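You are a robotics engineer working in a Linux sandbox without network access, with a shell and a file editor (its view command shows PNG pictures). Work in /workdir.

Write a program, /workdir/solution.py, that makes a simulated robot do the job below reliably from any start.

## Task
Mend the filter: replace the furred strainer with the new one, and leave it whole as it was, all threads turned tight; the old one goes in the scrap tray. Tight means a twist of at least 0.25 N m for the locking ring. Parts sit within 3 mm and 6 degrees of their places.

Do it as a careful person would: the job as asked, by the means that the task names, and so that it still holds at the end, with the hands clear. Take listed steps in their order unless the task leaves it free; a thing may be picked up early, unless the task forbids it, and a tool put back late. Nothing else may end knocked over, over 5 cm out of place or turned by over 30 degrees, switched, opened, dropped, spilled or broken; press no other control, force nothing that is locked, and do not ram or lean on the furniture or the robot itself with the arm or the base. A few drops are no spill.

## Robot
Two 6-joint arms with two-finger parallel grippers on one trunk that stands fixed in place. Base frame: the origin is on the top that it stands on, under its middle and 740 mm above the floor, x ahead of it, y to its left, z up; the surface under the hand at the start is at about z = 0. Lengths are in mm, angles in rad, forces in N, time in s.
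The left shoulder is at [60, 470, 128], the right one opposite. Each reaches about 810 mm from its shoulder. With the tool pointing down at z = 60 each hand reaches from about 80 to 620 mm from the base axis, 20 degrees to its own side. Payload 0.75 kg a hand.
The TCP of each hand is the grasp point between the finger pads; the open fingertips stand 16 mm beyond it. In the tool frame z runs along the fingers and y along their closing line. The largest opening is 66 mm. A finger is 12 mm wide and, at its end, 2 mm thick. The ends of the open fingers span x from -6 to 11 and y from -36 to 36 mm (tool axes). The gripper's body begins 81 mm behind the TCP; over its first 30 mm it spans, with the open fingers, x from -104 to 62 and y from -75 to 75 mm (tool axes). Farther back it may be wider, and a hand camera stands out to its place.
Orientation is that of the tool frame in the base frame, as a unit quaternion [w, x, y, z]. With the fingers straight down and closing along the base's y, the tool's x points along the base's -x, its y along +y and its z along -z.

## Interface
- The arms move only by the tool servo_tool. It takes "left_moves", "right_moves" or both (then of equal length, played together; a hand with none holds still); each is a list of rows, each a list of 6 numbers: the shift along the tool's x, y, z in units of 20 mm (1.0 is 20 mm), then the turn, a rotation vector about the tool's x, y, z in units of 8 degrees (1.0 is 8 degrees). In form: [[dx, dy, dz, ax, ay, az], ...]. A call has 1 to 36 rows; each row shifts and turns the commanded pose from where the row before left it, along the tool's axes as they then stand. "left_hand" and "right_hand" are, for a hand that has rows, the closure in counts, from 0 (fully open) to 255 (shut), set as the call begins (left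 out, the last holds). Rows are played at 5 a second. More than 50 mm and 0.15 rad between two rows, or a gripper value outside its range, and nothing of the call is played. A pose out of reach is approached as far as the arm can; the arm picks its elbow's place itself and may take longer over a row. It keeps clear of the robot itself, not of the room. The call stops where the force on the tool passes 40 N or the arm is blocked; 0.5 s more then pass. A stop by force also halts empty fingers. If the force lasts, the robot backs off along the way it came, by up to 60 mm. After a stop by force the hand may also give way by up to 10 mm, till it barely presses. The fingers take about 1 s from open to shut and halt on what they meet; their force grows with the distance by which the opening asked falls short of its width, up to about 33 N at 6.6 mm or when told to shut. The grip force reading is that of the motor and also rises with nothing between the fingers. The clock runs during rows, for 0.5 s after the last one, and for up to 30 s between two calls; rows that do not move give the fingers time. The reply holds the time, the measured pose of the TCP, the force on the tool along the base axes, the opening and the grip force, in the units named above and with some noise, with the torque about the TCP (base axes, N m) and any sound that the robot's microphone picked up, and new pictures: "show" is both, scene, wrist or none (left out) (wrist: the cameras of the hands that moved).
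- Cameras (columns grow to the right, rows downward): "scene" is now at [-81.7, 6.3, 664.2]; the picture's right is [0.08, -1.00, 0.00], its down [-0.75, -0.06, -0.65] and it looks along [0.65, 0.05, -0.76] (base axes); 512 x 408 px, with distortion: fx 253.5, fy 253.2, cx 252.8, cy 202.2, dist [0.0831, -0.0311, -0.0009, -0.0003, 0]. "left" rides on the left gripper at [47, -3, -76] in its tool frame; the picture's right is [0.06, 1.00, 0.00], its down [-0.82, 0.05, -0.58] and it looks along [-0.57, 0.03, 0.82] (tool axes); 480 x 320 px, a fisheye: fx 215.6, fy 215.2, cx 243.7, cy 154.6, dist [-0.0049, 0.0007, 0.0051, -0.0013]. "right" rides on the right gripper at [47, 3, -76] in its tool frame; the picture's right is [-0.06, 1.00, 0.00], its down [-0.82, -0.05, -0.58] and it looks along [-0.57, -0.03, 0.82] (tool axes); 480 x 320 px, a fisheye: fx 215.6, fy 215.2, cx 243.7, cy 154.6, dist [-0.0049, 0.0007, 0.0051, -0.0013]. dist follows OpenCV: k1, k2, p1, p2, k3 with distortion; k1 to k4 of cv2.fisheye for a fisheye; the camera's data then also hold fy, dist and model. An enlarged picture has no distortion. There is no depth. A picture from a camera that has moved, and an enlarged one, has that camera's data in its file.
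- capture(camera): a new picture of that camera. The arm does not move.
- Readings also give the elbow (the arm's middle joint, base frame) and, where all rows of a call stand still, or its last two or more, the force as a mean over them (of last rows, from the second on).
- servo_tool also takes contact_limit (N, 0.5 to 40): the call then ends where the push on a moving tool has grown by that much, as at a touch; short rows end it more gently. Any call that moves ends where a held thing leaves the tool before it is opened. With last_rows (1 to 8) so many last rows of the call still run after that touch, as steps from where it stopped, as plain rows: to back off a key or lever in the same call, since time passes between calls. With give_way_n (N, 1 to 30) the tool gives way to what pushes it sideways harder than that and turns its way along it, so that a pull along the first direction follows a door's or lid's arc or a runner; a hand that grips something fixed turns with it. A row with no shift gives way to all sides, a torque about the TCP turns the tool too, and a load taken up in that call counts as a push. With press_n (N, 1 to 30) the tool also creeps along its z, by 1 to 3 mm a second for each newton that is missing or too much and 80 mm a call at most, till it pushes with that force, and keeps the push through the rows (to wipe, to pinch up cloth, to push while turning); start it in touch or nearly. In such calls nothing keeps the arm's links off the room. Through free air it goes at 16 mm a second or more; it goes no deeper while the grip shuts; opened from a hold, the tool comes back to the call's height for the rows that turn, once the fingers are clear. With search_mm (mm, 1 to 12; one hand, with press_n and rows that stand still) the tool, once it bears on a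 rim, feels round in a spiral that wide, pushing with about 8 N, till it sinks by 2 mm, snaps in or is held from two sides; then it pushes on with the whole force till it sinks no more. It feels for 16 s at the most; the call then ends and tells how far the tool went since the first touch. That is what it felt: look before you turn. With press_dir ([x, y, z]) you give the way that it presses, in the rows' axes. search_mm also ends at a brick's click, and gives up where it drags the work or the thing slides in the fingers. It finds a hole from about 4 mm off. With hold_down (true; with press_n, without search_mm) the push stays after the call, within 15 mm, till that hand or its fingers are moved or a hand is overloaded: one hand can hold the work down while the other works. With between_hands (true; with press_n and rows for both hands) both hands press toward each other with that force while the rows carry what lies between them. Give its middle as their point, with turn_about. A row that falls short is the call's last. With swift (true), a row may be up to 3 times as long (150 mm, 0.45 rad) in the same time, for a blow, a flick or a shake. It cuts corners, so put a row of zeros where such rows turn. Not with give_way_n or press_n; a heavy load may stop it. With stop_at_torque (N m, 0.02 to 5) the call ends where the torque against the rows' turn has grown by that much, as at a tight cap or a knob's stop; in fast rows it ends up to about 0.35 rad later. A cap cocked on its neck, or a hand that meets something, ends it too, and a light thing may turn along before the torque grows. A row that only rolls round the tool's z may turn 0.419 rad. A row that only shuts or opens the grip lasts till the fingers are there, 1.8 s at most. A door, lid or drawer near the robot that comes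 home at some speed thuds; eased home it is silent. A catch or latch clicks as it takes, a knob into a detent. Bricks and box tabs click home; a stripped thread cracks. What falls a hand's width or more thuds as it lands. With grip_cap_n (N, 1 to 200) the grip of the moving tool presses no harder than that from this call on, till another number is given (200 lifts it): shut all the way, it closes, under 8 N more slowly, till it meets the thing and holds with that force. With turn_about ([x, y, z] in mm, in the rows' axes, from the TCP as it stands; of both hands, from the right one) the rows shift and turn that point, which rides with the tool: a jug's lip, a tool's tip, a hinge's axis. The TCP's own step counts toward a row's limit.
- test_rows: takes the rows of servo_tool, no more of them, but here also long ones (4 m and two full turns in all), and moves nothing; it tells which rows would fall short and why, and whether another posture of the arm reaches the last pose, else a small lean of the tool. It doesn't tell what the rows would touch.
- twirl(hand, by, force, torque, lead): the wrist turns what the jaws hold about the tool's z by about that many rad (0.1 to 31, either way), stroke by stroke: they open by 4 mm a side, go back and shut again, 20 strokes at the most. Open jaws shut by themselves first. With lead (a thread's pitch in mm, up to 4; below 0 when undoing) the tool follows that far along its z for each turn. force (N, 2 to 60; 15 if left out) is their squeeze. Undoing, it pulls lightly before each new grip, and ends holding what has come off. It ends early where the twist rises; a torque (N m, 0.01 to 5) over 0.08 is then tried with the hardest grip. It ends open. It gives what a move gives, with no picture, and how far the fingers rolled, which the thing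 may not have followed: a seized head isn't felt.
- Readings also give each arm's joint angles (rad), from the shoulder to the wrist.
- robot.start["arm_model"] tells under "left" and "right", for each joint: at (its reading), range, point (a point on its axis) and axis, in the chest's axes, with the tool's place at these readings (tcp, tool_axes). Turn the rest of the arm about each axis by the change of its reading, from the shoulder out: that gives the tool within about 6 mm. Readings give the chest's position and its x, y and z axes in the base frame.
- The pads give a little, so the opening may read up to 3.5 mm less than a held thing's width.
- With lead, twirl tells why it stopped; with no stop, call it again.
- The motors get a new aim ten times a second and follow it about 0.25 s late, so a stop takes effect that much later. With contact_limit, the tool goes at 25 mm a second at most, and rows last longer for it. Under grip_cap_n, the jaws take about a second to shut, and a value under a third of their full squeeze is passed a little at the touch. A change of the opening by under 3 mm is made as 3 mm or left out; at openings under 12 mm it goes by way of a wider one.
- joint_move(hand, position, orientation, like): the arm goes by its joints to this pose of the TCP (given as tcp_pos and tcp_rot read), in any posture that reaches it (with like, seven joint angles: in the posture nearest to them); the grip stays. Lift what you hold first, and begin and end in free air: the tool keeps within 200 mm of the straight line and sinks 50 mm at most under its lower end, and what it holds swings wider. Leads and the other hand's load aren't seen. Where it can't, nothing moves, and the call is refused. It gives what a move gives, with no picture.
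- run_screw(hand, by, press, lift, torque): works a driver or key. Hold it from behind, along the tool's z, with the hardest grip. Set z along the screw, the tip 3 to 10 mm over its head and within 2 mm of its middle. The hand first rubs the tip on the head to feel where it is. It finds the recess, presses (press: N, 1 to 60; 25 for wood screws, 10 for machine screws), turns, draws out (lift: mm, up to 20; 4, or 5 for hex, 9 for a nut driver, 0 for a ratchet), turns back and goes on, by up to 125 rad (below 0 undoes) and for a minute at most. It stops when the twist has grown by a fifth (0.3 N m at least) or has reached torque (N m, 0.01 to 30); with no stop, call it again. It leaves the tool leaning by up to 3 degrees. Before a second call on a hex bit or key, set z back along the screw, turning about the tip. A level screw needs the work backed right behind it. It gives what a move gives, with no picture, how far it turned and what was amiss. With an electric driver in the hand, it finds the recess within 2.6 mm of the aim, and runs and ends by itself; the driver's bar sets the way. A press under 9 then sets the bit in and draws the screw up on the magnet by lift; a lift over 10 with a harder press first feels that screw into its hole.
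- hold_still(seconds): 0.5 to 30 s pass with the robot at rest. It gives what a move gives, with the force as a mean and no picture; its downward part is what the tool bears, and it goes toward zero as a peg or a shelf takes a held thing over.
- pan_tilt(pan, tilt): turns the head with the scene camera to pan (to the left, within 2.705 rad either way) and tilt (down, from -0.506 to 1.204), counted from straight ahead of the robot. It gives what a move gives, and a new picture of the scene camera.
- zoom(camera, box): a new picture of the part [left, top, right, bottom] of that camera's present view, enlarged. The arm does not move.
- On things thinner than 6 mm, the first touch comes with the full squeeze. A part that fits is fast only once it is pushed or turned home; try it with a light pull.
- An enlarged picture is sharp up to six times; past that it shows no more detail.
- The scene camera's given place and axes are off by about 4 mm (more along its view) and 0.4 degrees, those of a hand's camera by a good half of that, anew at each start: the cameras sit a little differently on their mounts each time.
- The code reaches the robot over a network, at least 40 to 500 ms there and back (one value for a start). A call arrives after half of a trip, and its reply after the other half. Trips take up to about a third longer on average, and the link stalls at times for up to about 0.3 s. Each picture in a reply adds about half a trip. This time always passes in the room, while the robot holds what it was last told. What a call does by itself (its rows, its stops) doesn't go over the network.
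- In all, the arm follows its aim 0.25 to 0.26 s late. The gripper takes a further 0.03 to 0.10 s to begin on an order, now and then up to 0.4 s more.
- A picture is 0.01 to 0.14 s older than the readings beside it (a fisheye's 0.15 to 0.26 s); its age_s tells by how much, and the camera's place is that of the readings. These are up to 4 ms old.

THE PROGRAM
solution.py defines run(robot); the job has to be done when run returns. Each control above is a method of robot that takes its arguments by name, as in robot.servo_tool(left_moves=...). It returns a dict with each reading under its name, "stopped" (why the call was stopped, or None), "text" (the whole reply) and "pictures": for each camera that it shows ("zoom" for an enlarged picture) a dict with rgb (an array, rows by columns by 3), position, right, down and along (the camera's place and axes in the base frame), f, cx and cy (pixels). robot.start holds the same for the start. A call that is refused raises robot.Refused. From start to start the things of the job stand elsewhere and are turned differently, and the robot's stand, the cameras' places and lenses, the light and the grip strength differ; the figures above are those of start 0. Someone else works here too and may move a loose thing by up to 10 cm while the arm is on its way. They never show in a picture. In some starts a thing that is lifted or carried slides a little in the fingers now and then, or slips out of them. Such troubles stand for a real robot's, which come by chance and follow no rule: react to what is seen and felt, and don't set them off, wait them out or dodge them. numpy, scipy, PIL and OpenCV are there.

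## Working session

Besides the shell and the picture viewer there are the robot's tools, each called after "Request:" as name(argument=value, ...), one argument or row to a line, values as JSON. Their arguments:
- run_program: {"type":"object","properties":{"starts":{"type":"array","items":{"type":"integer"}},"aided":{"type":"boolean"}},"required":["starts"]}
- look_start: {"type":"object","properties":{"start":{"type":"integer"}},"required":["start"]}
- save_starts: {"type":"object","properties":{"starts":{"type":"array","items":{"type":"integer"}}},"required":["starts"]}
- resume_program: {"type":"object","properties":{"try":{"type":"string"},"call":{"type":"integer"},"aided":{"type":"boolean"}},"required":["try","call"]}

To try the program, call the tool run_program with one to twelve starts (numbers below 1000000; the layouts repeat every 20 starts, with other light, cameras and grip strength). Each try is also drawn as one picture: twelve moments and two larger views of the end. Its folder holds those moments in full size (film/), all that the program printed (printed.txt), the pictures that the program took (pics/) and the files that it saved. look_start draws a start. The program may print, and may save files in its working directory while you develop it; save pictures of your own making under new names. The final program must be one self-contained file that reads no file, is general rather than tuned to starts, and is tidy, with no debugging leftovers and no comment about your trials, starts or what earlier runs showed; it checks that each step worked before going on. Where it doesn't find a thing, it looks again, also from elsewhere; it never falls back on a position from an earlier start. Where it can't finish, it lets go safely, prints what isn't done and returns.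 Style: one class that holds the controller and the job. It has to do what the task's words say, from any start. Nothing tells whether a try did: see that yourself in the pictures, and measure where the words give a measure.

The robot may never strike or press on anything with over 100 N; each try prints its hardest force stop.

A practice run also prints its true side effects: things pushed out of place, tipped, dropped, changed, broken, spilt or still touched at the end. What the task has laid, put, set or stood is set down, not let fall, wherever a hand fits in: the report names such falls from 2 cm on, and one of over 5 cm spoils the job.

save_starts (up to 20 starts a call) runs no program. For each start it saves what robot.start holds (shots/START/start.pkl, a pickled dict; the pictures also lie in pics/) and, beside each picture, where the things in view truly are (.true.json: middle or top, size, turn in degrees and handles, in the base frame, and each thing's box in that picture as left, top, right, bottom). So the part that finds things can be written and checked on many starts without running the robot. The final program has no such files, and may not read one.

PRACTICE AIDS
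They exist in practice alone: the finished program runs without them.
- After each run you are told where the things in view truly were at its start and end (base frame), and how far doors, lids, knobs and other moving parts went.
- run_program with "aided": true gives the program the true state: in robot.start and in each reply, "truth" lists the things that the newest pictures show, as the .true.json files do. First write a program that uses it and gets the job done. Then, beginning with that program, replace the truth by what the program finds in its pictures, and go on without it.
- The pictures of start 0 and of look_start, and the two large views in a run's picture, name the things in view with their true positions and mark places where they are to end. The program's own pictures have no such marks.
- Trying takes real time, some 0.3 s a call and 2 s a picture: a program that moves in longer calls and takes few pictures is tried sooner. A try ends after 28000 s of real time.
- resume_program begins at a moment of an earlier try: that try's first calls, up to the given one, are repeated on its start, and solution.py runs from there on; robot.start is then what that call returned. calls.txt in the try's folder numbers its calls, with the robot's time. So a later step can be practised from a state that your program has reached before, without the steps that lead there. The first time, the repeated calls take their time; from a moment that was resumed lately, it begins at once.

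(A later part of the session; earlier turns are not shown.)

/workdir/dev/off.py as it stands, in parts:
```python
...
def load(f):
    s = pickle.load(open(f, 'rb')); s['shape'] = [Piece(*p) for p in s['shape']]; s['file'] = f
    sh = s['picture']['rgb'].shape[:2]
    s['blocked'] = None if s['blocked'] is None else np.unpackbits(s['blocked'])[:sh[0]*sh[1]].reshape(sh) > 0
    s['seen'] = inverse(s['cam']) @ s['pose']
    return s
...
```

```bash
cd /workdir && cat dev/main.py | sed -n 521,1200p
```

```text
                break
            free_force += 0.3 * min(force[2] - free_force, 1.0)
        return self.point(hand)[2]

    def relax(self, hand):
        """Aim where the joints are, so that the hand neither presses nor springs back."""
        self.way[hand] = np.zeros(6)
        self.send(hand, self.rows_to(hand, [self.joints(hand) - self.belief[SLOT[hand]] + self.lag[hand][:, 0]]))

    def jaws(self, hand, shut):
        self.send(hand, [[0.0] * 6], **{hand + "_hand": 255 if shut else 0})
        return self.reading[hand + "_opening"]

    def rest(self, hand):
        """Take the hand out of the way, to its own side."""
        x, y, _ = self.arm[hand]["point"][0]
        name = self.held[hand]
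        if not name:
            self.guide[hand] = grip_frame(0.35)
        self.travel(hand, np.array([x + 256, y - 45 * np.sign(y), self.carrying_height(name) if name else 240]), 0 if name else TRAVEL_HEIGHT)

    def use(self, hand):
        """Make room for this hand at the filter, and calibrate it there the first time."""
        if self.active not in (None, hand):
            self.rest(self.active)
        self.active = hand
        if hand not in self.registered:
            self.view_head(hand, 100, 210)
            self.view_head(hand, 60, 170)
            self.registered.add(hand)

    # ---- vision ----

    def head(self, z=0.0):
        return np.r_[self.belief[SLOT["head"]][:2], z]

    def camera(self, name):
        return camera_pose(self.lens[name]) if name == "scene" else self.pose(name) @ self.mount[name]

    def enlarge(self, camera, points):
        """An enlarged picture of points that are given in the camera's axes."""
        lens = self.lens[camera]
        size = np.array(lens["rgb"].shape[1::-1])
        pixels = project(lens, points)
        low = np.clip(pixels.min(0) - 6, 0, size - 30)
        high = np.clip(pixels.max(0) + 6, low + 30, size)
        return self.call("zoom", camera=camera, box=[int(v) for v in (*low, *high)])["pictures"]["zoom"]

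    def blocked(self, hand, picture, by_load):
        """Where the fingers, and on request what they hold, cover the hand's picture."""
        half = [0, self.reading[hand + "_opening"] / 2, 0]
        hulls = [(FINGER_HULL + half) * [1, side, 1] for side in (1, -1)]
        if by_load and self.held[hand]:
            hulls += [moved(self.guide[hand], hull_points([piece], 1.5)) for piece in self.shape(self.held[hand])]
        mask = np.zeros(picture["rgb"].shape[:2], np.uint8)
        for hull in hulls:
            pixels = project(picture, moved(inverse(self.mount[hand]), hull))
            cv2.fillConvexPoly(mask, cv2.convexHull(np.clip(pixels, -5e3, 5e3).astype(np.int32)), 1)
        return mask > 0

    def shape(self, name):
        """A part's shape as it is now: the ring rides on the thread, hangs on the bowl or lies around it."""
        if name == "bowl" and name in self.stack:
            return raised(RING, self.ring_height - PARTS[name].seat) + GLASS
        if name == "bowl" and name in self.held.values():
            return raised(RING, -RING_HANG) + GLASS
        return PARTS[name].shape

    def filter_shape(self):
        if "bowl" in self.stack:
            return PLATE + raised(RING, self.ring_height) + [INSIDES]
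        return PLATE + ([piece for name in self.stack for piece in raised(PARTS[name].shape, PARTS[name].seat)] or SEAT)

    def sight(self, camera, pose, shape, prior, search=0.0, is_load=False):
        """Fit a shape that is expected at the pose. Returns what fit_outline does."""
        seen = inverse(self.camera(camera)) @ pose
        picture = self.enlarge(camera, moved(seen, hull_points([piece for piece in shape if piece.tint], search + 4)))
        blocked = self.blocked(camera, picture, not is_load) if camera in HANDS else None
        start = np.zeros(6)
        if search:
            start[:2] = scan(picture, seen, shape, (search, search), None if np.isscalar(shape[0].size) else [0.0])[:2]
        reaches = (5, 3, 1.5, 1) if np.isscalar(shape[0].size) and not is_load else (14, 8, 5, 3, 1.5, 1)
        change, covariance, share = fit_outline(picture, seen, lambda eye: outline(shape, eye), prior, reaches, blocked, start)
        self.debug("sight", camera, shape[0].tint, change * [1, 1, 1, 57, 57, 57], np.sqrt(np.diag(covariance)) * [1, 1, 1, 57, 57, 57], share, picture=picture)  # DEBUG
        return change, covariance, share

    def calibrate_mount(self, hand):
        """Find where the hand's camera sits, from the edges of the fingers."""
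        half = [0, self.reading[hand + "_opening"] / 2, 0]
        rows = np.concatenate([np.stack(np.broadcast_arrays(np.linspace(a, b, 14) + half, unit(b - a), out), 1)
                               for a, b, out in np.array(FINGER_EDGES)])
        rows = np.r_[rows, rows * [1, -1, 1]]
        seen = inverse(self.mount[hand])
        picture = self.enlarge(hand, moved(seen, np.r_[rows[:, 0] + 4, rows[:, 0] - 4]))
        change, _, share = fit_outline(picture, seen, lambda eye: [("black", rows)],
                                       variances(4, 4, 4, 0.003, 0.003, 0.003), (8, 4, 2, 1, 1))
        self.debug("mount", hand, change * [1, 1, 1, 57, 57, 57], share, picture=picture)  # DEBUG
        if share > 0.6:
            self.mount[hand] = inverse(nudged(seen, change))
        return share > 0.6

    def unsettle_head(self, shift, yaw):
        self.spread[SLOT["head"], SLOT["head"]] += variances(shift, shift, yaw)

    def look(self, hand):
        """Correct the arm's joint offsets and the head's pose from a picture of the filter."""
        shape = self.filter_shape()
        self.spread[SLOT[hand], SLOT[hand]] += np.eye(6) * 2e-3 ** 2
        for search in (0 if hand in self.registered else 60, 40):
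            head = frame(self.head(), turn(UP * self.belief[-1]))
            tool, jacobian = self.forward(hand, self.joints(hand))
            jacobian[:3] += np.cross(jacobian[3:].T, head[:3, 3] - tool[:3, 3]).T
            slope = np.zeros((6, 15))
            slope[:, SLOT[hand]] = -jacobian
            slope[[0, 1, 5], SLOT["head"]] = np.eye(3)
            slope = np.kron(np.eye(2), head[:3, :3].T) @ slope
            prior = slope @ self.spread @ slope.T + variances(0.3, 0.3, 0.3, 1e-3, 1e-3, 1e-3)
            change, covariance, share = self.sight(hand, head, shape, prior, search)
            self.debug("  surprise", change @ inverse(prior) @ change)  # DEBUG
            if share > 0.65 and change @ inverse(prior) @ change < 40:
                gain = self.spread @ slope.T @ inverse(prior)
                self.belief += gain @ change
                self.spread -= gain @ (prior - covariance) @ gain.T
                self.debug_head(hand)  # DEBUG
                return
            self.unsettle_head(20, 0.15)
            self.spread[SLOT[hand], SLOT[hand]] += np.eye(6) * 8e-3 ** 2
        raise RuntimeError("the filter is not where it was")

    def view_head(self, hand, back, height):
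        """Look at the filter from a little way off."""
        place = self.head(height) - back * np.r_[unit(self.outward(hand, self.head())), 0]
        self.travel(hand, place, height)
        self.look(hand)

    def inspect(self, hand, name, search=0.0):
        """Measure where a part stands on the table or a tray."""
        pose = frame(np.r_[self.places[name][:2], 2])
        change, _, share = self.sight(hand, pose, self.shape(name), variances(15, 15, 4, 0.01, 0.01, 1e-3), search)
        if share < 0.5:
            raise RuntimeError("the %s is not where it was" % name)
        self.places[name] = nudged(pose, change)[:3, 3]
        self.debug_part(name, nudged(pose, change))  # DEBUG

    def inspect_load(self, hand):
        """Measure how the part sits in the fingers."""
        name = self.held[hand]
        lever = np.eye(6)
        lever[0, 4], lever[1, 3] = -PARTS[name].grip, PARTS[name].grip
        prior = lever @ variances(1.5, 0.5, 3, 0.02, 0.06, 1e-3) @ lever.T
        change, _, share = self.sight(hand, self.pose(hand) @ self.guide[hand], self.shape(name), prior, is_load=True)
        if share > 0.4:
            self.guide[hand] = nudged(self.guide[hand], change)
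        self.debug_part(name, self.pose(hand) @ self.guide[hand])  # DEBUG

    def overview(self):
        corners = [[x, y, z] for x in WORKSPACE[:, 0] for y in WORKSPACE[:, 1] for z in (0, 80)]
        return self.enlarge("scene", moved(inverse(self.camera("scene")), corners))

    def locate(self, name, shape, picture=None):
        """Find a thing anywhere on the table with the scene camera. Returns its x, y and yaw."""
        for _ in range(2):
            picture = picture or self.overview()
            middle = frame(np.r_[WORKSPACE.mean(0), 0])
            yaws = None if np.isscalar(shape[0].size) else np.arange(0, np.pi, 0.2)
            pose = nudged(middle, scan(picture, inverse(self.camera("scene")) @ middle, shape, np.ptp(WORKSPACE, axis=0) / 2, yaws))
            change, _, share = self.sight("scene", pose, shape, variances(15, 15, 4, 0.007, 0.007, 0.2))
            if share > 0.5:
                pose = nudged(pose, change)
                self.debug_part(name, pose)  # DEBUG
                return np.r_[pose[:2, 3], np.arctan2(pose[1, 0], pose[0, 0])]
            picture = None
        raise RuntimeError("the %s is not to be seen" % name)

    def free_spot(self, hand, picture):
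        """A place on the bare table where the hand can stand a part without touching anything."""
        cells = np.stack(np.meshgrid(*(np.arange(low - 60, high + 60, 5.0) for low, high in WORKSPACE.T)), -1)
        pixels = project(picture, moved(inverse(self.camera("scene")), np.dstack([cells, cells[..., 0] * 0])))
        colours = cv2.blur(sample(log_colours(picture), pixels), (3, 3))
        colours -= np.median(colours, axis=(0, 1))
        light = colours.mean(2, keepdims=True)
        bare = (np.abs(colours - light).max(2) < 0.05) & (np.abs(light[..., 0]) < 0.6) & in_view(picture, pixels)
        room = 5 * cv2.distanceTransform(np.pad(bare, 1).astype(np.uint8), cv2.DIST_L2, 5)[1:-1, 1:-1]
        tall = [self.head(), *self.places.values(), *self.spots.values()]
        apart = np.min([np.linalg.norm(cells - place[:2], axis=2) for place in tall], axis=0)
        reach = np.linalg.norm(self.outward(hand, cells), axis=2)
        along = np.clip((cells * unit(self.outward(hand, cells))).sum(2), 0, None)
        from_mast = np.linalg.norm(cells - along[..., None] * unit(self.outward(hand, cells)), axis=2)
        margin = np.min([room - 45, apart - 130, from_mast - 130, reach - 260, 540 - reach, 440 - cells[..., 0]], axis=0)
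        score = np.minimum(margin, 30) - 0.03 * np.linalg.norm(cells - self.head()[:2], axis=2)
        best = np.unravel_index(score.argmax(), score.shape)
        self.debug("spot", hand, cells[best], margin[best], picture=dict(rgb=np.dstack([bare * 120, (margin > 0) * 255, (score > score.max() - .01) * 255]).astype(np.uint8)))  # DEBUG
        if room[best] < 35:
            raise RuntimeError("there is no room on the table")
        return np.r_[cells[best], 0]

    # ---- the job ----

    def survey(self):
        """Clear the view, find the things and share the work between the hands."""
        for hand in HANDS:
            self.rest(hand)
            for lean in (0.0, 0.2, -0.2):
                self.go(hand, self.pose(hand) @ self.guide[hand] @ inverse(grip_frame(lean)))
                self.guide[hand] = grip_frame(lean)
                if self.calibrate_mount(hand):
                    break
            self.guide[hand] = grip_frame(0.35)
        self.lens["scene"] = self.call("pan_tilt", pan=0.0, tilt=1.0)["pictures"]["scene"]
        picture = self.overview()
        self.belief[SLOT["head"]] = self.locate("filter", PLATE, picture)
        self.places["scrap tray"] = np.r_[self.locate("scrap tray", SCRAP_TRAY, picture)[:2], 4]
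        self.places["new strainer"] = np.r_[self.locate("new strainer", PARTS["new strainer"].shape, picture)[:2], 4]
        self.user = {"bowl": self.nearest_hand(self.head()), "cap": self.nearest_hand(self.head()),
                     "old strainer": self.nearest_hand(self.head(), self.places["scrap tray"]),
                     "new strainer": self.nearest_hand(self.head(), self.places["new strainer"])}
        for name in ("cap", "bowl"):
            self.spots[name] = self.free_spot(self.user[name], picture)

    def ring_place(self):
        return self.head(self.ring_height + RING_GRIP)

    def swing(self, hand, start, end, step=0.095, **options):
        """Carry the hand round the filter's axis; a gripped ring rises or sinks along its thread."""
        climb = 0 if options.get("free", True) else PITCH / (2 * np.pi)
        angles = np.linspace(start, end, 2 + int(abs(end - start) / step))[1:]
        heights = np.clip(self.ring_height + climb * (angles - start), RING_TIGHT, RING_FREE)
        self.ring_height = heights[-1]
        return self.go(hand, *(self.station(hand, self.head(z + RING_GRIP), a) for z, a in zip(heights, angles)), **options)

    def swing_range(self, hand):
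        """The swings between which the wrist keeps clear of the camera's mast."""
        angles = np.linspace(-RING_SWING, RING_SWING, 19)
        wrists = np.array([moved(self.station(hand, self.ring_place(), a), -200 * UP) for a in angles])
        angles = angles[(np.linalg.norm(wrists[:, :2], axis=1) > 135) | (np.abs(angles) < 0.35)]
        return angles[0], angles[-1]

    def reach_for_ring(self, hand):
        """Straddle the bowl, calibrate over the whole swing and come down to the ring."""
        self.use(hand)
        self.guide[hand] = grip_frame(RING_LEAN)
        self.view_head(hand, 50, 170)
        self.go(hand, self.station(hand, self.head(140)), self.station(hand, self.head(95)))
        low, high = self.swing_range(hand)
        for start, end in ((0, low), (low, high), (high, 0)):
            self.go(hand, *(self.station(hand, self.head(95), a) for a in np.linspace(start, end, 7)[1:]))
            self.look(hand)
        self.settle(hand, self.head(85), 1.5)
        self.go(hand, self.station(hand, self.ring_place()), step=8)
        return low, high

    def grip_ring(self, hand, start, end):
        """Swing the open fingers to the start of a stroke and shut them on the ring."""
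        self.swing(hand, start, end)
        self.look(hand)
        self.settle(hand, self.ring_place(), 1.2, end)
        if abs(self.jaws(hand, True) - RING_WIDTH) > 2.5:
            raise RuntimeError("the fingers missed the ring")
        self.unsettle_head(1.0, 0.01)

    def leave_ring(self, hand, angle):
        self.swing(hand, angle, 0)
        self.go(hand, self.station(hand, self.head(100)))

    def ring_pose(self, hand):
        """Where the ring is seen to be, in the head's axes."""
        self.look(hand)
        change, _, share = self.sight(hand, frame(self.head(self.ring_height)), RING, variances(0.7, 0.7, 4, 0.02, 0.02, 1e-3))
        self.debug_part("ring", nudged(frame(self.head(self.ring_height)), change))  # DEBUG
        if share < 0.4:
            raise RuntimeError("the ring is not to be seen")
        return nudged(frame(UP * self.ring_height), change)

    def twist(self, hand):
        """The torque about the filter's axis that resists tightening."""
        lever = (self.pose(hand)[:3, 3] - self.head()) / 1000
        return self.reading[hand + "_moment"][2] + np.cross(lever, self.force(hand))[2]

    def unscrew(self):
        hand = self.user["bowl"]
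        low, high = self.reach_for_ring(hand)
        angle, turns = 0.0, (RING_FREE - self.ring_height) / PITCH + 0.4
        for _ in range(int(np.ceil(turns * 2 * np.pi / (high - low)))):
            self.grip_ring(hand, angle, low)
            self.swing(hand, low, high, free=False)
            self.debug_stroke(hand)  # DEBUG
            self.jaws(hand, False)
            angle = high
        self.leave_ring(hand, angle)
        self.ring_height = min(self.ring_pose(hand)[2, 3], RING_FREE)
        if self.ring_height < RING_FREE - 2:
            raise RuntimeError("the ring is still on its thread")
        self.ring_height = RING_FREE

    def tighten(self):
        hand = self.user["bowl"]
        low, high = self.reach_for_ring(hand)
        angle, twists = 0.0, []
        for _ in range(int(5 * 2 * np.pi / (high - low))):
            self.grip_ring(hand, angle, high)
            angle = self.tightening_stroke(hand, high, low, twists)
            self.debug_stroke(hand)  # DEBUG
            self.relax(hand)
            self.jaws(hand, False)
            if at_stop(twists):
                break
        self.unsettle_head(3.0, 0.1)
        self.leave_ring(hand, angle)
        self.ring_height = self.ring_pose(hand)[2, 3]
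        if np.mean(excess(twists)[-2:]) < TWIST_ENOUGH or self.ring_height > RING_TIGHT + 2:
            raise RuntimeError("the ring is not tight")

    def tightening_stroke(self, hand, angle, end, twists):
        """Turn the gripped ring, in ever smaller steps as it nears its stop. Returns the swing reached."""
        while angle > end + 1e-6 and not at_stop(twists):
            step = 0.05 if excess(twists)[-1] > 0.13 else 0.12 if self.ring_height < RING_TIGHT + 1.2 else 0.6
            step = min(step, angle - end)
            self.swing(hand, angle, angle - step, free=False)
            angle -= step
            twists.append(self.twist(hand))
            self.debug("twist", angle, self.ring_height, twists[-1], excess(twists)[-1], self.force(hand))  # DEBUG
        return angle

    def whereabouts(self, hand, name, search=0.0):
        """Look at a part and return where its foot is."""
        if name in self.stack:
            self.look(hand)
            return self.head(PARTS[name].seat)
        self.inspect(hand, name, search)
        return self.places[name]

    def take(self, hand, name, goal):
        """Grip a part, lift it clear and check that it came."""
        part, fitted = PARTS[name], name in self.stack
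        foot = self.head(part.seat) if fitted else self.places[name]
        top = max(piece.high for piece in part.shape)
        self.guide[hand] = grip_frame(self.lean_for(hand, max(TRAVEL_HEIGHT, self.carrying_height(name) + part.grip), foot, goal))
        self.travel(hand, foot + UP * (top + 30) - 20 * np.r_[unit(self.outward(hand, foot)), 0])
        foot = self.whereabouts(hand, name, 25)
        self.go(hand, self.station(hand, foot + UP * (top + 20)))
        self.go(hand, self.station(hand, foot + UP * (part.grip + 8)), step=12)
        foot = self.whereabouts(hand, name)
        self.settle(hand, foot + UP * part.grip, 1.0)
        opening = self.jaws(hand, True)
        self.debug("take", name, opening, self.force(hand))  # DEBUG
        if abs(opening - part.width) > 2.5:
            raise RuntimeError("the fingers missed the %s" % name)
        x, _, z = moved(inverse(self.pose(hand) @ self.guide[hand]), foot)
        self.guide[hand] = self.guide[hand] @ frame([x, 0, z])
        for rise in (3, 7, 12):
            self.go(hand, self.station(hand, foot + UP * rise), free=False)
            self.debug("lift", rise, self.point(hand) - foot, self.force(hand))  # DEBUG
            if self.force(hand)[2] < -11:
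                self.go(hand, self.station(hand, foot), free=False)
                raise RuntimeError("the %s is stuck" % name)
        self.held[hand] = name
        self.places.pop(name, None)
        if fitted:
            self.stack.remove(name)
            self.unsettle_head(0.5, 0.005)
        self.go(hand, self.station(hand, np.r_[foot[:2], self.carrying_height(name)]), step=12)

    def carrying_height(self, name):
        return max(PARTS[name].entry + 16, 115)

    def let_go(self, hand):
        """Open the fingers round the standing part and draw them up past its top."""
        part = PARTS[self.held[hand]]
        foot = self.point(hand)
        self.relax(hand)
        self.jaws(hand, False)
        self.held[hand] = None
        self.guide[hand] = frame(GRIP_POINT, self.guide[hand][:3, :3])
        top = max(piece.high for piece in part.shape)
        self.go(hand, self.station(hand, foot + UP * (top + 25)), step=12)
        return foot

    def set_down(self, hand, place):
        name = self.held[hand]
        self.travel(hand, place + UP * 35, self.carrying_height(name))
        self.inspect_load(hand)
        self.go(hand, self.station(hand, place + UP * 18), step=8)
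        self.go(hand, self.station(hand, place + UP * 9), step=5)
        if self.lower(hand, place - UP * 12) > place[2] + 8:
            raise RuntimeError("something is under the %s" % name)
        self.places[name] = self.let_go(hand)
        self.inspect(hand, name, 12)

    def remove(self, name):
        """Take a part off the filter and stand it aside; the old strainer goes into the scrap tray."""
        hand = self.user[name]
        self.use(hand)
        goal = self.spots.get(name, self.places["scrap tray"])
        if not self.held[hand]:
            self.take(hand, name, goal)
        if name not in self.spots:
            self.travel(hand, goal + UP * self.carrying_height(name), 0)
            goal[:2] = self.locate("scrap tray", SCRAP_TRAY)[:2]
        self.set_down(hand, goal)

    def install(self, name):
        """Fetch a part and lower it onto the filter."""
        hand, part = self.user[name], PARTS[name]
        self.use(hand)
        if not self.held[hand]:
            self.take(hand, name, self.head())
        outward = np.r_[unit(self.outward(hand, self.head())), 0]
        for shift in (0, 0, -1.5, 1.5):
            self.travel(hand, self.head(part.entry + 25), self.carrying_height(name))
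            self.look(hand)
            self.inspect_load(hand)
            seat = self.head(part.seat) + shift * outward
            self.go(hand, self.station(hand, np.r_[seat[:2], part.entry + 12]), step=6)
            self.settle(hand, np.r_[seat[:2], part.entry + 6], 1.0)
            if self.lower(hand, seat - UP * 8) < part.seat + 4:
                break
        else:
            raise RuntimeError("the %s does not go on" % name)
        self.let_go(hand)
        self.stack.append(name)
        self.unsettle_head(0.5, 0.005)
        self.look(hand)
        pose = frame(self.head(part.seat))
        change, _, share = self.sight(hand, pose, self.shape(name), variances(1, 1, 4, 0.03, 0.03, 1e-3))
        self.debug_part(name, nudged(pose, change))  # DEBUG
        if share < 0.4 or abs(change[2]) > 3 or tilt_of(nudged(pose, change)) > 0.1:
            raise RuntimeError("the %s is not seated" % name)

    def steps(self):
        return [("find the things", self.survey),
                ("unscrew the ring", self.unscrew),
                ("take off the bowl", lambda: self.remove("bowl")),
                ("take off the cap", lambda: self.remove("cap")),
                ("scrap the old strainer", lambda: self.remove("old strainer")),
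                ("fit the new strainer", lambda: self.install("new strainer")),
                ("fit the cap", lambda: self.install("cap")),
                ("fit the bowl", lambda: self.install("bowl")),
                ("tighten the ring", self.tighten),
                ("clear the hands", lambda: self.rest(self.active))]

    def recover(self):
        """Draw the working hand back and find the things anew."""
        hand = self.active
        name = self.held[hand]
        if name and abs(self.jaws(hand, True) - PARTS[name].width) > 3:
            raise SystemExit("lost " + name)
        if not name:
            self.relax(hand)
            self.jaws(hand, False)
        self.rest(hand)
        picture = self.overview()
        found = self.locate("filter", PLATE, picture)
        self.belief[SLOT["head"]] = found
        self.unsettle_head(8, 0.02)
        for name in self.places:
            self.places[name][:2] = self.locate(name, SCRAP_TRAY if name == "scrap tray" else self.shape(name), picture)[:2]

    def run(self):
        for label, step in self.steps():
            for attempt in range(3):
                try:
                    if attempt:
                        self.recover()
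                    step()
                    break
                except (RuntimeError, self.robot.Refused) as trouble:
                    print("TROUBLE trying to %s: %s" % (label, trouble))
            else:
                return


def run(robot):
    FilterChange(robot).run()
```

```bash
cd /workdir && cat dev/dbg2.py dev/build.sh dev/off.py; ls runs | tail -40
```

```text
import pickle, os, time, traceback
np.set_printoptions(precision=2, suppress=True, linewidth=200)
TN = {'filter': 'inlet filter head', 'bowl': 'filter bowl', 'cap': 'centring cap', 'old strainer': 'furred strainer', 'ring': 'locking ring'}
class D(FilterChange):
    ncall = 0; npic = 0; truth = {}
    def debug(self, *a, picture=None):
        tag = ''
        if picture is not None:
            I = cv2.resize(picture['rgb'][:, :, ::-1], None, fx=1.5, fy=1.5, interpolation=cv2.INTER_CUBIC)
            for m, t in picture.get('marks', []):
                for q in t: cv2.circle(I, tuple(int(x) for x in (q * 1.5 + .25).round()), 2, (0, 255, 0), -1)
                for q in m: cv2.circle(I, tuple(int(x) for x in (q * 1.5 + .25).round()), 1, (0, 0, 255), -1)
            os.makedirs('dbg', exist_ok=True); self.npic += 1
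            tag = 'dbg/%03d_%d.jpg' % (self.ncall, self.npic); cv2.imwrite(tag, I, [1, 88])
        print('[%d]' % self.ncall, *[round(float(x), 2) if isinstance(x, (float, np.floating)) else x for x in a], tag, flush=True)
    def sight(self, camera, pose, shape, prior, *a, **k):
        self.keep = dict(camera=camera, pose=pose, cam=self.camera(camera), shape=[tuple(p) for p in shape], prior=prior, a=a, k=k)
        r = super().sight(camera, pose, shape, prior, *a, **k)
        pic = {x: v for x, v in self.lastzoom.items() if x != 'marks'}
        os.makedirs('sights', exist_ok=True)
        pickle.dump(dict(self.keep, picture=pic, result=r, truth=dict(self.truth), blocked=np.packbits(self.blocked(camera, pic, not k.get('is_load'))) if camera in HANDS else None), open('sights/%03d.pkl' % self.ncall, 'wb'))
        return r
    def debug_head(self, hand):
        t = self.truth.get(TN['filter'])
        e = (self.head()[:2] - t['centre'][:2], round((np.degrees(self.belief[-1]) - t['yaw'] + 90) % 180 - 90, 1)) if t else ''
        print('      head', self.head()[:2], 'yaw %.1f' % np.degrees(self.belief[-1]), 'err', *e, 'off', self.belief[SLOT[hand]] * 1e3)
    def debug_part(self, name, pose):
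        t = self.truth.get(TN.get(name, name)); e = ()
        if t:
            h = t['size'][2] / 2; e = ('err', moved(pose, UP * h) - t['centre'], 'true tilt', t['tilt'])
        print('      part', name, pose[:3, 3], 'tilt', np.degrees(pose[:2, 2]), *e)
    def debug_stroke(self, hand):
        t = self.truth.get(TN['ring']); u = self.truth.get(TN['filter'])
        print('[%d] stroke' % self.ncall, 'ring %.1f' % self.ring_height, 'p', self.point(hand) - self.ring_place(), 'F', self.force(hand), 'tw %.2f' % self.twist(hand), self.reading[hand + '_opening'],
              *(('T ring', t['yaw'], t['foot_top_z'][0], 'head', u['centre'][:2], u['yaw']) if t and u else ()))
    def call(self, name, **k):
        r = super().call(name, **k); self.ncall += 1
        if name == 'zoom': self.lastzoom = r['pictures']['zoom']
        for t in r.get('truth') or []: self.truth[t['name']] = t
        if r.get('stopped'): print('[%d] STOPPED' % self.ncall, name, r['stopped'])
        extra = [l for l in r['text'].split('\n') if l and not l.startswith(('clock', 'left', 'right', 'chest', 'head pan', 'taken')) and 'f, cx and cy' not in l]
        if extra: print('[%d] TEXT' % self.ncall, name, extra)
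        return r
    def learn_lag(self, hand, driven, distance):
        trail = self.aim[hand] - self.joints(hand) + self.belief[SLOT[hand]]
        with open('lag.txt', 'a') as f: print(self.ncall, HANDS.index(hand), distance, *driven.astype(int), *self.way[hand], *trail, *self.joints(hand), *self.lag[hand].T.ravel(), file=f)
        super().learn_lag(hand, driven, distance)
    def checkpoint(self, name):
        pickle.dump({k: v for k, v in self.__dict__.items() if k != 'robot'}, open(name + '.pkl', 'wb'))
        print('CHECKPOINT', name, 'call', self.ncall, 'clock', self.reading.get('clock'), 'real %.0f' % (time.time() - T0), flush=True)
    @classmethod
    def restore(cls, robot, path):
        s = cls.__new__(cls); s.__dict__.update(pickle.load(open('/workdir/runs/' + path + '.pkl', 'rb'))); s.robot = robot
        return s
    @classmethod
    def fresh(cls, robot):
        s = cls(robot); s.truth = {t['name']: t for t in robot.start.get('truth', [])}
        return s
    def steps(self):
        def wrap(i, label, f):
            def g():
                self.checkpoint('c%d' % i); print('=====', label); return f()
            return label, g
        return [wrap(i, l, f) for i, (l, f) in enumerate(super().steps())][self.first:self.last]
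T0 = time.time()
def run(robot):
    d = D.restore(robot, FROM) if FROM else D.fresh(robot)
    d.first = int(FROM[-1]) if FROM else 0; d.last = LAST
    try: d.run()
    except SystemExit as e:
        print('EXIT', e); d.checkpoint('lost'); d.call('capture', camera='scene'); d.overview()
#!/bin/bash
# build.sh [RUN/cN|-] [last]   dev build ;  build.sh final
cd /workdir
if [ "$1" = final ]; then grep -v '# DEBUG$' dev/main.py > solution.py; exit; fi
F=None; [ -n "$1" ] && [ "$1" != - ] && F="'$1'"
{ cat dev/main.py; echo "FROM = $F; LAST = ${2:-None}"; cat dev/dbg2.py; } > solution.py
import sys, glob, pickle, os
sys.path.insert(0, '/workdir/dev')
from main import *
np.set_printoptions(precision=2, suppress=True, linewidth=200)
def load(f):
    s = pickle.load(open(f, 'rb')); s['shape'] = [Piece(*p) for p in s['shape']]; s['file'] = f
    sh = s['picture']['rgb'].shape[:2]
    s['blocked'] = None if s['blocked'] is None else np.unpackbits(s['blocked'])[:sh[0]*sh[1]].reshape(sh) > 0
    s['seen'] = inverse(s['cam']) @ s['pose']
    return s
def draw(s, out):
    p = s['picture']; I = cv2.resize(p['rgb'][:, :, ::-1], None, fx=1.5, fy=1.5, interpolation=cv2.INTER_CUBIC)
    for m, t in p.get('marks', [])[-1:]:
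        for q in t: cv2.circle(I, tuple(int(x) for x in (q * 1.5 + .25).round()), 2, (0, 255, 0), -1)
        for q in m: cv2.circle(I, tuple(int(x) for x in (q * 1.5 + .25).round()), 1, (0, 0, 255), -1)
    cv2.imwrite(out, I)
005_start0
006_start0
006_start12
006_start6
007_start6
008_start6
009_start6
010_start6
011_start6
012_start6
013_start6
014_start6
015_start6
016_start0
016_start1
016_start11
016_start3
016_start4
016_start8
017_start0
017_start6
018_start6
019_start6
020_start6
021_start6
022_start6
023_start6
024_start6
025_start1
025_start10
025_start11
025_start12
025_start13
025_start2
025_start3
025_start4
025_start5
025_start7
025_start8
025_start9
```

```bash
cd /workdir && grep -n "=====\|TROUBLE\|STOPPED\|TEXT\|CHECKPOINT" runs/025_start10/printed.txt | head -60; awk '/===== fit the bowl/{f=1} f' runs/025_start10/printed.txt | cut -c1-220 | head -50
```

```text
1:CHECKPOINT c0 call 0 clock 0.0 real 0
2:===== find the things
13:CHECKPOINT c1 call 11 clock 15.2 real 19
14:===== unscrew the ring
99:CHECKPOINT c2 call 92 clock 230.5 real 445
100:===== take off the bowl
123:CHECKPOINT c3 call 118 clock 261.6 real 502
124:===== take off the cap
145:CHECKPOINT c4 call 142 clock 288.8 real 538
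146:===== scrap the old strainer
170:CHECKPOINT c5 call 172 clock 322.1 real 577
171:===== fit the new strainer
205:CHECKPOINT c6 call 207 clock 366.7 real 629
206:===== fit the cap
235:CHECKPOINT c7 call 238 clock 407.1 real 680
236:===== fit the bowl
250:TROUBLE trying to fit the bowl: the filter is not where it was
251:[257] TEXT servo_tool ['heard: thud']
258:CHECKPOINT c7 call 261 clock 434.4 real 736
259:===== fit the bowl
264:TROUBLE trying to fit the bowl: the filter is not where it was
271:CHECKPOINT c7 call 270 clock 446.9 real 777
272:===== fit the bowl
277:TROUBLE trying to fit the bowl: the filter is not where it was
===== fit the bowl
[240] sight right dark [ 0.21 -2.05 -4.37  0.1  -0.11  0.  ] [0.24 0.21 0.62 0.33 0.31 0.06] 0.78 dbg/240_55.jpg
      part bowl [ 412.3  -125.17   -2.37] tilt [-0.12 -0.1 ] err [ 1.2  -1.25 -2.37] true tilt 0
[243] sight right dark [-0.63  0.27 -3.57  0.24  0.12  0.  ] [0.19 0.22 0.4  0.34 0.29 0.06] 0.82 dbg/243_56.jpg
      part bowl [ 411.67 -124.9    -1.57] tilt [ 0.12 -0.24] err [ 0.77 -1.11 -1.57] true tilt 0
[247] settle 4 [-0.58  0.41  0.69] 
[248] take bowl 39.0 [ 3.4  3.5 -0.6] 
[249] lift 3 [-0.79 -1.43  0.33] [ 4.2  2.5 -0.6] 
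[250] lift 7 [-0.7  -1.04  4.92] [ 0.6  0.7 -3.5] 
[251] lift 12 [-0.18 -0.71  9.85] [ 0.3  0.1 -2.9] 
[254] sight right blue [ 1.45  0.75  0.31  0.05 -0.15  0.03] [0.38 0.15 0.68 0.12 0.13 0.21] 0.53 dbg/254_57.jpg
[254]   surprise 1.55 
[255] sight right blue [-0.14 -0.41  0.59 -0.05 -0.09 -0.1 ] [0.29 0.17 1.01 0.44 0.45 0.37] 0.55 dbg/255_58.jpg
[255]   surprise 0.02 
TROUBLE trying to fit the bowl: the filter is not where it was
[257] TEXT servo_tool ['heard: thud']
[259] sight scene blue [-0.45  0.21  4.14  0.38 -0.05 -3.98] [0.14 0.46 0.9  0.27 0.32 0.16] 0.94 dbg/259_59.jpg
      part filter [229.81 -60.46   4.14] tilt [ 0.38 -0.06] err [-2.96  1.51  3.64] true tilt 0
[260] sight scene red [-1.24 -7.8  -0.88  0.44 -0.08  3.82] [0.19 0.61 0.86 0.22 0.28 0.15] 0.97 dbg/260_60.jpg
      part scrap tray [ 286.82 -253.98   -0.88] tilt [ 0.4  -0.22] err [-1.09 -1.03 -1.38] true tilt 0
[261] sight scene rust [-4.88  0.03  2.59  0.14  0.19  1.09] [ 1.88  0.17  2.68  0.24  0.36 11.09] 1.0 dbg/261_61.jpg
      part old strainer [ 287.96 -253.25    2.59] tilt [ 0.09 -0.22] err [-1.98 -1.4  -1.41] true tilt 0
CHECKPOINT c7 call 261 clock 434.4 real 736
===== fit the bowl
[263] sight right blue [-3.07 -1.86  2.56 -0.25 -0.47 -0.71] [0.6  0.27 1.24 0.28 0.39 0.39] 0.63 dbg/263_62.jpg
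[263]   surprise 0.26 
[264] sight right blue [-2.15 -2.33 -0.21 -0.35 -1.12  0.26] [0.23 0.18 0.7  0.29 0.27 0.22] 0.64 dbg/264_63.jpg
[264]   surprise 3.21 
TROUBLE trying to fit the bowl: the filter is not where it was
[268] sight scene blue [-0.45  0.22  4.17  0.39 -0.05 -3.98] [0.14 0.46 0.9  0.27 0.32 0.16] 0.94 dbg/268_64.jpg
      part filter [229.79 -60.45   4.17] tilt [ 0.39 -0.05] err [-2.96  1.51  3.67] true tilt 0
[269] sight scene red [-1.24 -7.81 -0.89  0.44 -0.08  3.82] [0.19 0.62 0.86 0.22 0.28 0.16] 0.97 dbg/269_65.jpg
      part scrap tray [ 286.83 -253.98   -0.89] tilt [ 0.39 -0.23] err [-1.09 -1.03 -1.39] true tilt 0
[270] sight scene rust [-4.94  0.02  2.66  0.12  0.19  0.51] [ 1.85  0.18  2.64  0.24  0.36 11.34] 1.0 dbg/270_66.jpg
      part old strainer [ 287.91 -253.23    2.66] tilt [ 0.09 -0.21] err [-2.02 -1.37 -1.34] true tilt 0
CHECKPOINT c7 call 270 clock 446.9 real 777
===== fit the bowl
[272] sight right blue [-2.78 -1.94  2.83 -0.43 -0.53 -0.62] [0.79 0.3  1.52 0.31 0.5  0.45] 0.6 dbg/272_67.jpg
[272]   surprise 0.24 
[273] sight right blue [-1.81 -2.35  0.1  -0.39 -1.25  0.35] [0.21 0.17 0.68 0.28 0.26 0.21] 0.64 dbg/273_68.jpg
[273]   surprise 2.24 
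TROUBLE trying to fit the bowl: the filter is not where it was
```

```bash
cd /workdir && python3 - <<'E'
import sys; sys.path.insert(0,'dev')
from off import *
for f in sorted(glob.glob('runs/025_start10/sights/2[3-6]*.pkl')):
    s=load(f); print(f[-8:], s['camera'], s['shape'][0].tint, s['pose'][:3,3], 'share %.2f'%s['result'][2])
    for k,t in s['truth'].items():
        if k in ('filter bowl','locking ring','new strainer','centring cap'): print('     ',k,t['centre'],t['tilt'],t.get('foot_top_z'))
E
sed -n 238,262p runs/025_start10/calls.txt | cut -c1-200
```

```text
/237.pkl right blue [232.38 -61.52   0.  ] share 1.00
      new strainer [233.0, -62.0, 97.0] 0 [58.0, 136.0]
      centring cap [233.0, -62.0, 136.0] 0 [128.0, 143.0]
      filter bowl [411.0, -124.0, 49.0] 0 [0.0, 98.0]
      locking ring [411.0, -124.0, 10.0] 0 [0.0, 19.0]
/238.pkl right blue [232.32 -61.62 128.  ] share 1.00
      new strainer [233.0, -62.0, 97.0] 0 [58.0, 136.0]
      centring cap [233.0, -62.0, 136.0] 0 [128.0, 143.0]
      filter bowl [411.0, -124.0, 49.0] 0 [0.0, 98.0]
      locking ring [411.0, -124.0, 10.0] 0 [0.0, 19.0]
/240.pkl right dark [ 412.1  -123.12    2.  ] share 0.78
      new strainer [233.0, -62.0, 97.0] 0 [58.0, 136.0]
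      centring cap [233.0, -62.0, 136.0] 0 [128.0, 143.0]
      filter bowl [411.0, -124.0, 49.0] 0 [0.0, 98.0]
      locking ring [411.0, -124.0, 10.0] 0 [0.0, 19.0]
/243.pkl right dark [ 412.3  -125.17    2.  ] share 0.82
      new strainer [233.0, -62.0, 97.0] 0 [58.0, 136.0]
      centring cap [233.0, -62.0, 136.0] 0 [128.0, 143.0]
      filter bowl [411.0, -124.0, 49.0] 0 [0.0, 98.0]
      locking ring [411.0, -124.0, 10.0] 0 [0.0, 19.0]
/254.pkl right blue [232.32 -61.62   0.  ] share 0.53
      new strainer [214.0, -55.0, 99.0] 30 [56.0, 143.0]
      centring cap [196.0, -49.0, 132.0] 33 [117.0, 148.0]
      filter bowl [233.0, -64.0, 190.0] 1 [140.0, 240.0]
      locking ring [235.0, -64.0, 145.0] 5 [132.0, 158.0]
/255.pkl right blue [232.32 -61.62   0.  ] share 0.55
      new strainer [214.0, -55.0, 99.0] 30 [56.0, 143.0]
      centring cap [196.0, -49.0, 132.0] 33 [117.0, 148.0]
      filter bowl [233.0, -64.0, 190.0] 1 [140.0, 240.0]
      locking ring [234.0, -64.0, 145.0] 5 [132.0, 158.0]
/259.pkl scene blue [230. -60.   0.] share 0.94
      new strainer [163.0, -66.0, 27.0] 117 [-10.0, 64.0]
      centring cap [85.0, -66.0, 8.0] 0 [0.0, 15.0]
      filter bowl [315.0, -422.0, 179.0] 1 [129.0, 228.0]
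      locking ring [316.0, -422.0, 130.0] 1 [120.0, 140.0]
/260.pkl scene red [ 280. -250.    0.] share 0.97
      new strainer [163.0, -66.0, 27.0] 117 [-10.0, 64.0]
      centring cap [85.0, -66.0, 8.0] 0 [0.0, 15.0]
      filter bowl [315.0, -422.0, 179.0] 1 [129.0, 228.0]
      locking ring [316.0, -422.0, 130.0] 1 [120.0, 140.0]
/261.pkl scene rust [ 292. -256.    0.] share 1.00
      new strainer [163.0, -66.0, 27.0] 117 [-10.0, 64.0]
      centring cap [85.0, -66.0, 8.0] 0 [0.0, 15.0]
      filter bowl [315.0, -422.0, 178.0] 1 [129.0, 228.0]
      locking ring [316.0, -422.0, 130.0] 1 [120.0, 140.0]
/263.pkl right blue [229.81 -60.46   0.  ] share 0.63
      new strainer [163.0, -66.0, 27.0] 117 [-10.0, 64.0]
      centring cap [85.0, -66.0, 8.0] 0 [0.0, 15.0]
      filter bowl [230.0, -60.0, 190.0] 2 [141.0, 240.0]
      locking ring [232.0, -60.0, 142.0] 2 [131.0, 153.0]
/264.pkl right blue [229.81 -60.46   0.  ] share 0.64
      new strainer [163.0, -66.0, 27.0] 117 [-10.0, 64.0]
      centring cap [85.0, -66.0, 8.0] 0 [0.0, 15.0]
      filter bowl [230.0, -60.0, 190.0] 2 [141.0, 240.0]
      locking ring [232.0, -60.0, 142.0] 2 [131.0, 153.0]
/268.pkl scene blue [230. -60.   0.] share 0.94
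      new strainer [163.0, -66.0, 27.0] 117 [-10.0, 64.0]
      centring cap [85.0, -66.0, 8.0] 0 [0.0, 15.0]
      filter bowl [314.0, -421.0, 181.0] 1 [132.0, 231.0]
      locking ring [315.0, -420.0, 133.0] 1 [122.0, 143.0]
/269.pkl scene red [ 280. -250.    0.] share 0.97
      new strainer [163.0, -66.0, 27.0] 117 [-10.0, 64.0]
      centring cap [85.0, -66.0, 8.0] 0 [0.0, 15.0]
      filter bowl [314.0, -421.0, 181.0] 1 [131.0, 230.0]
      locking ring [315.0, -420.0, 132.0] 1 [122.0, 143.0]
238 407.6 s zoom
239 411.3 s servo_tool
240 411.5 s zoom
241 412.5 s servo_tool
242 414.1 s servo_tool
243 414.3 s zoom
244 415.3 s servo_tool
245 416.2 s servo_tool
246 417.1 s servo_tool
247 418.1 s servo_tool
248 419.4 s servo_tool
249 420.3 s servo_tool
250 421.2 s servo_tool
251 422.1 s servo_tool
252 425.6 s servo_tool
253 428.4 s servo_tool
254 428.6 s zoom
255 428.9 s zoom
256 430.0 s servo_tool
257 434.4 s servo_tool
258 434.6 s zoom
259 435.2 s zoom
260 435.8 s zoom
261 436.3 s zoom
262 440.9 s servo_tool
```

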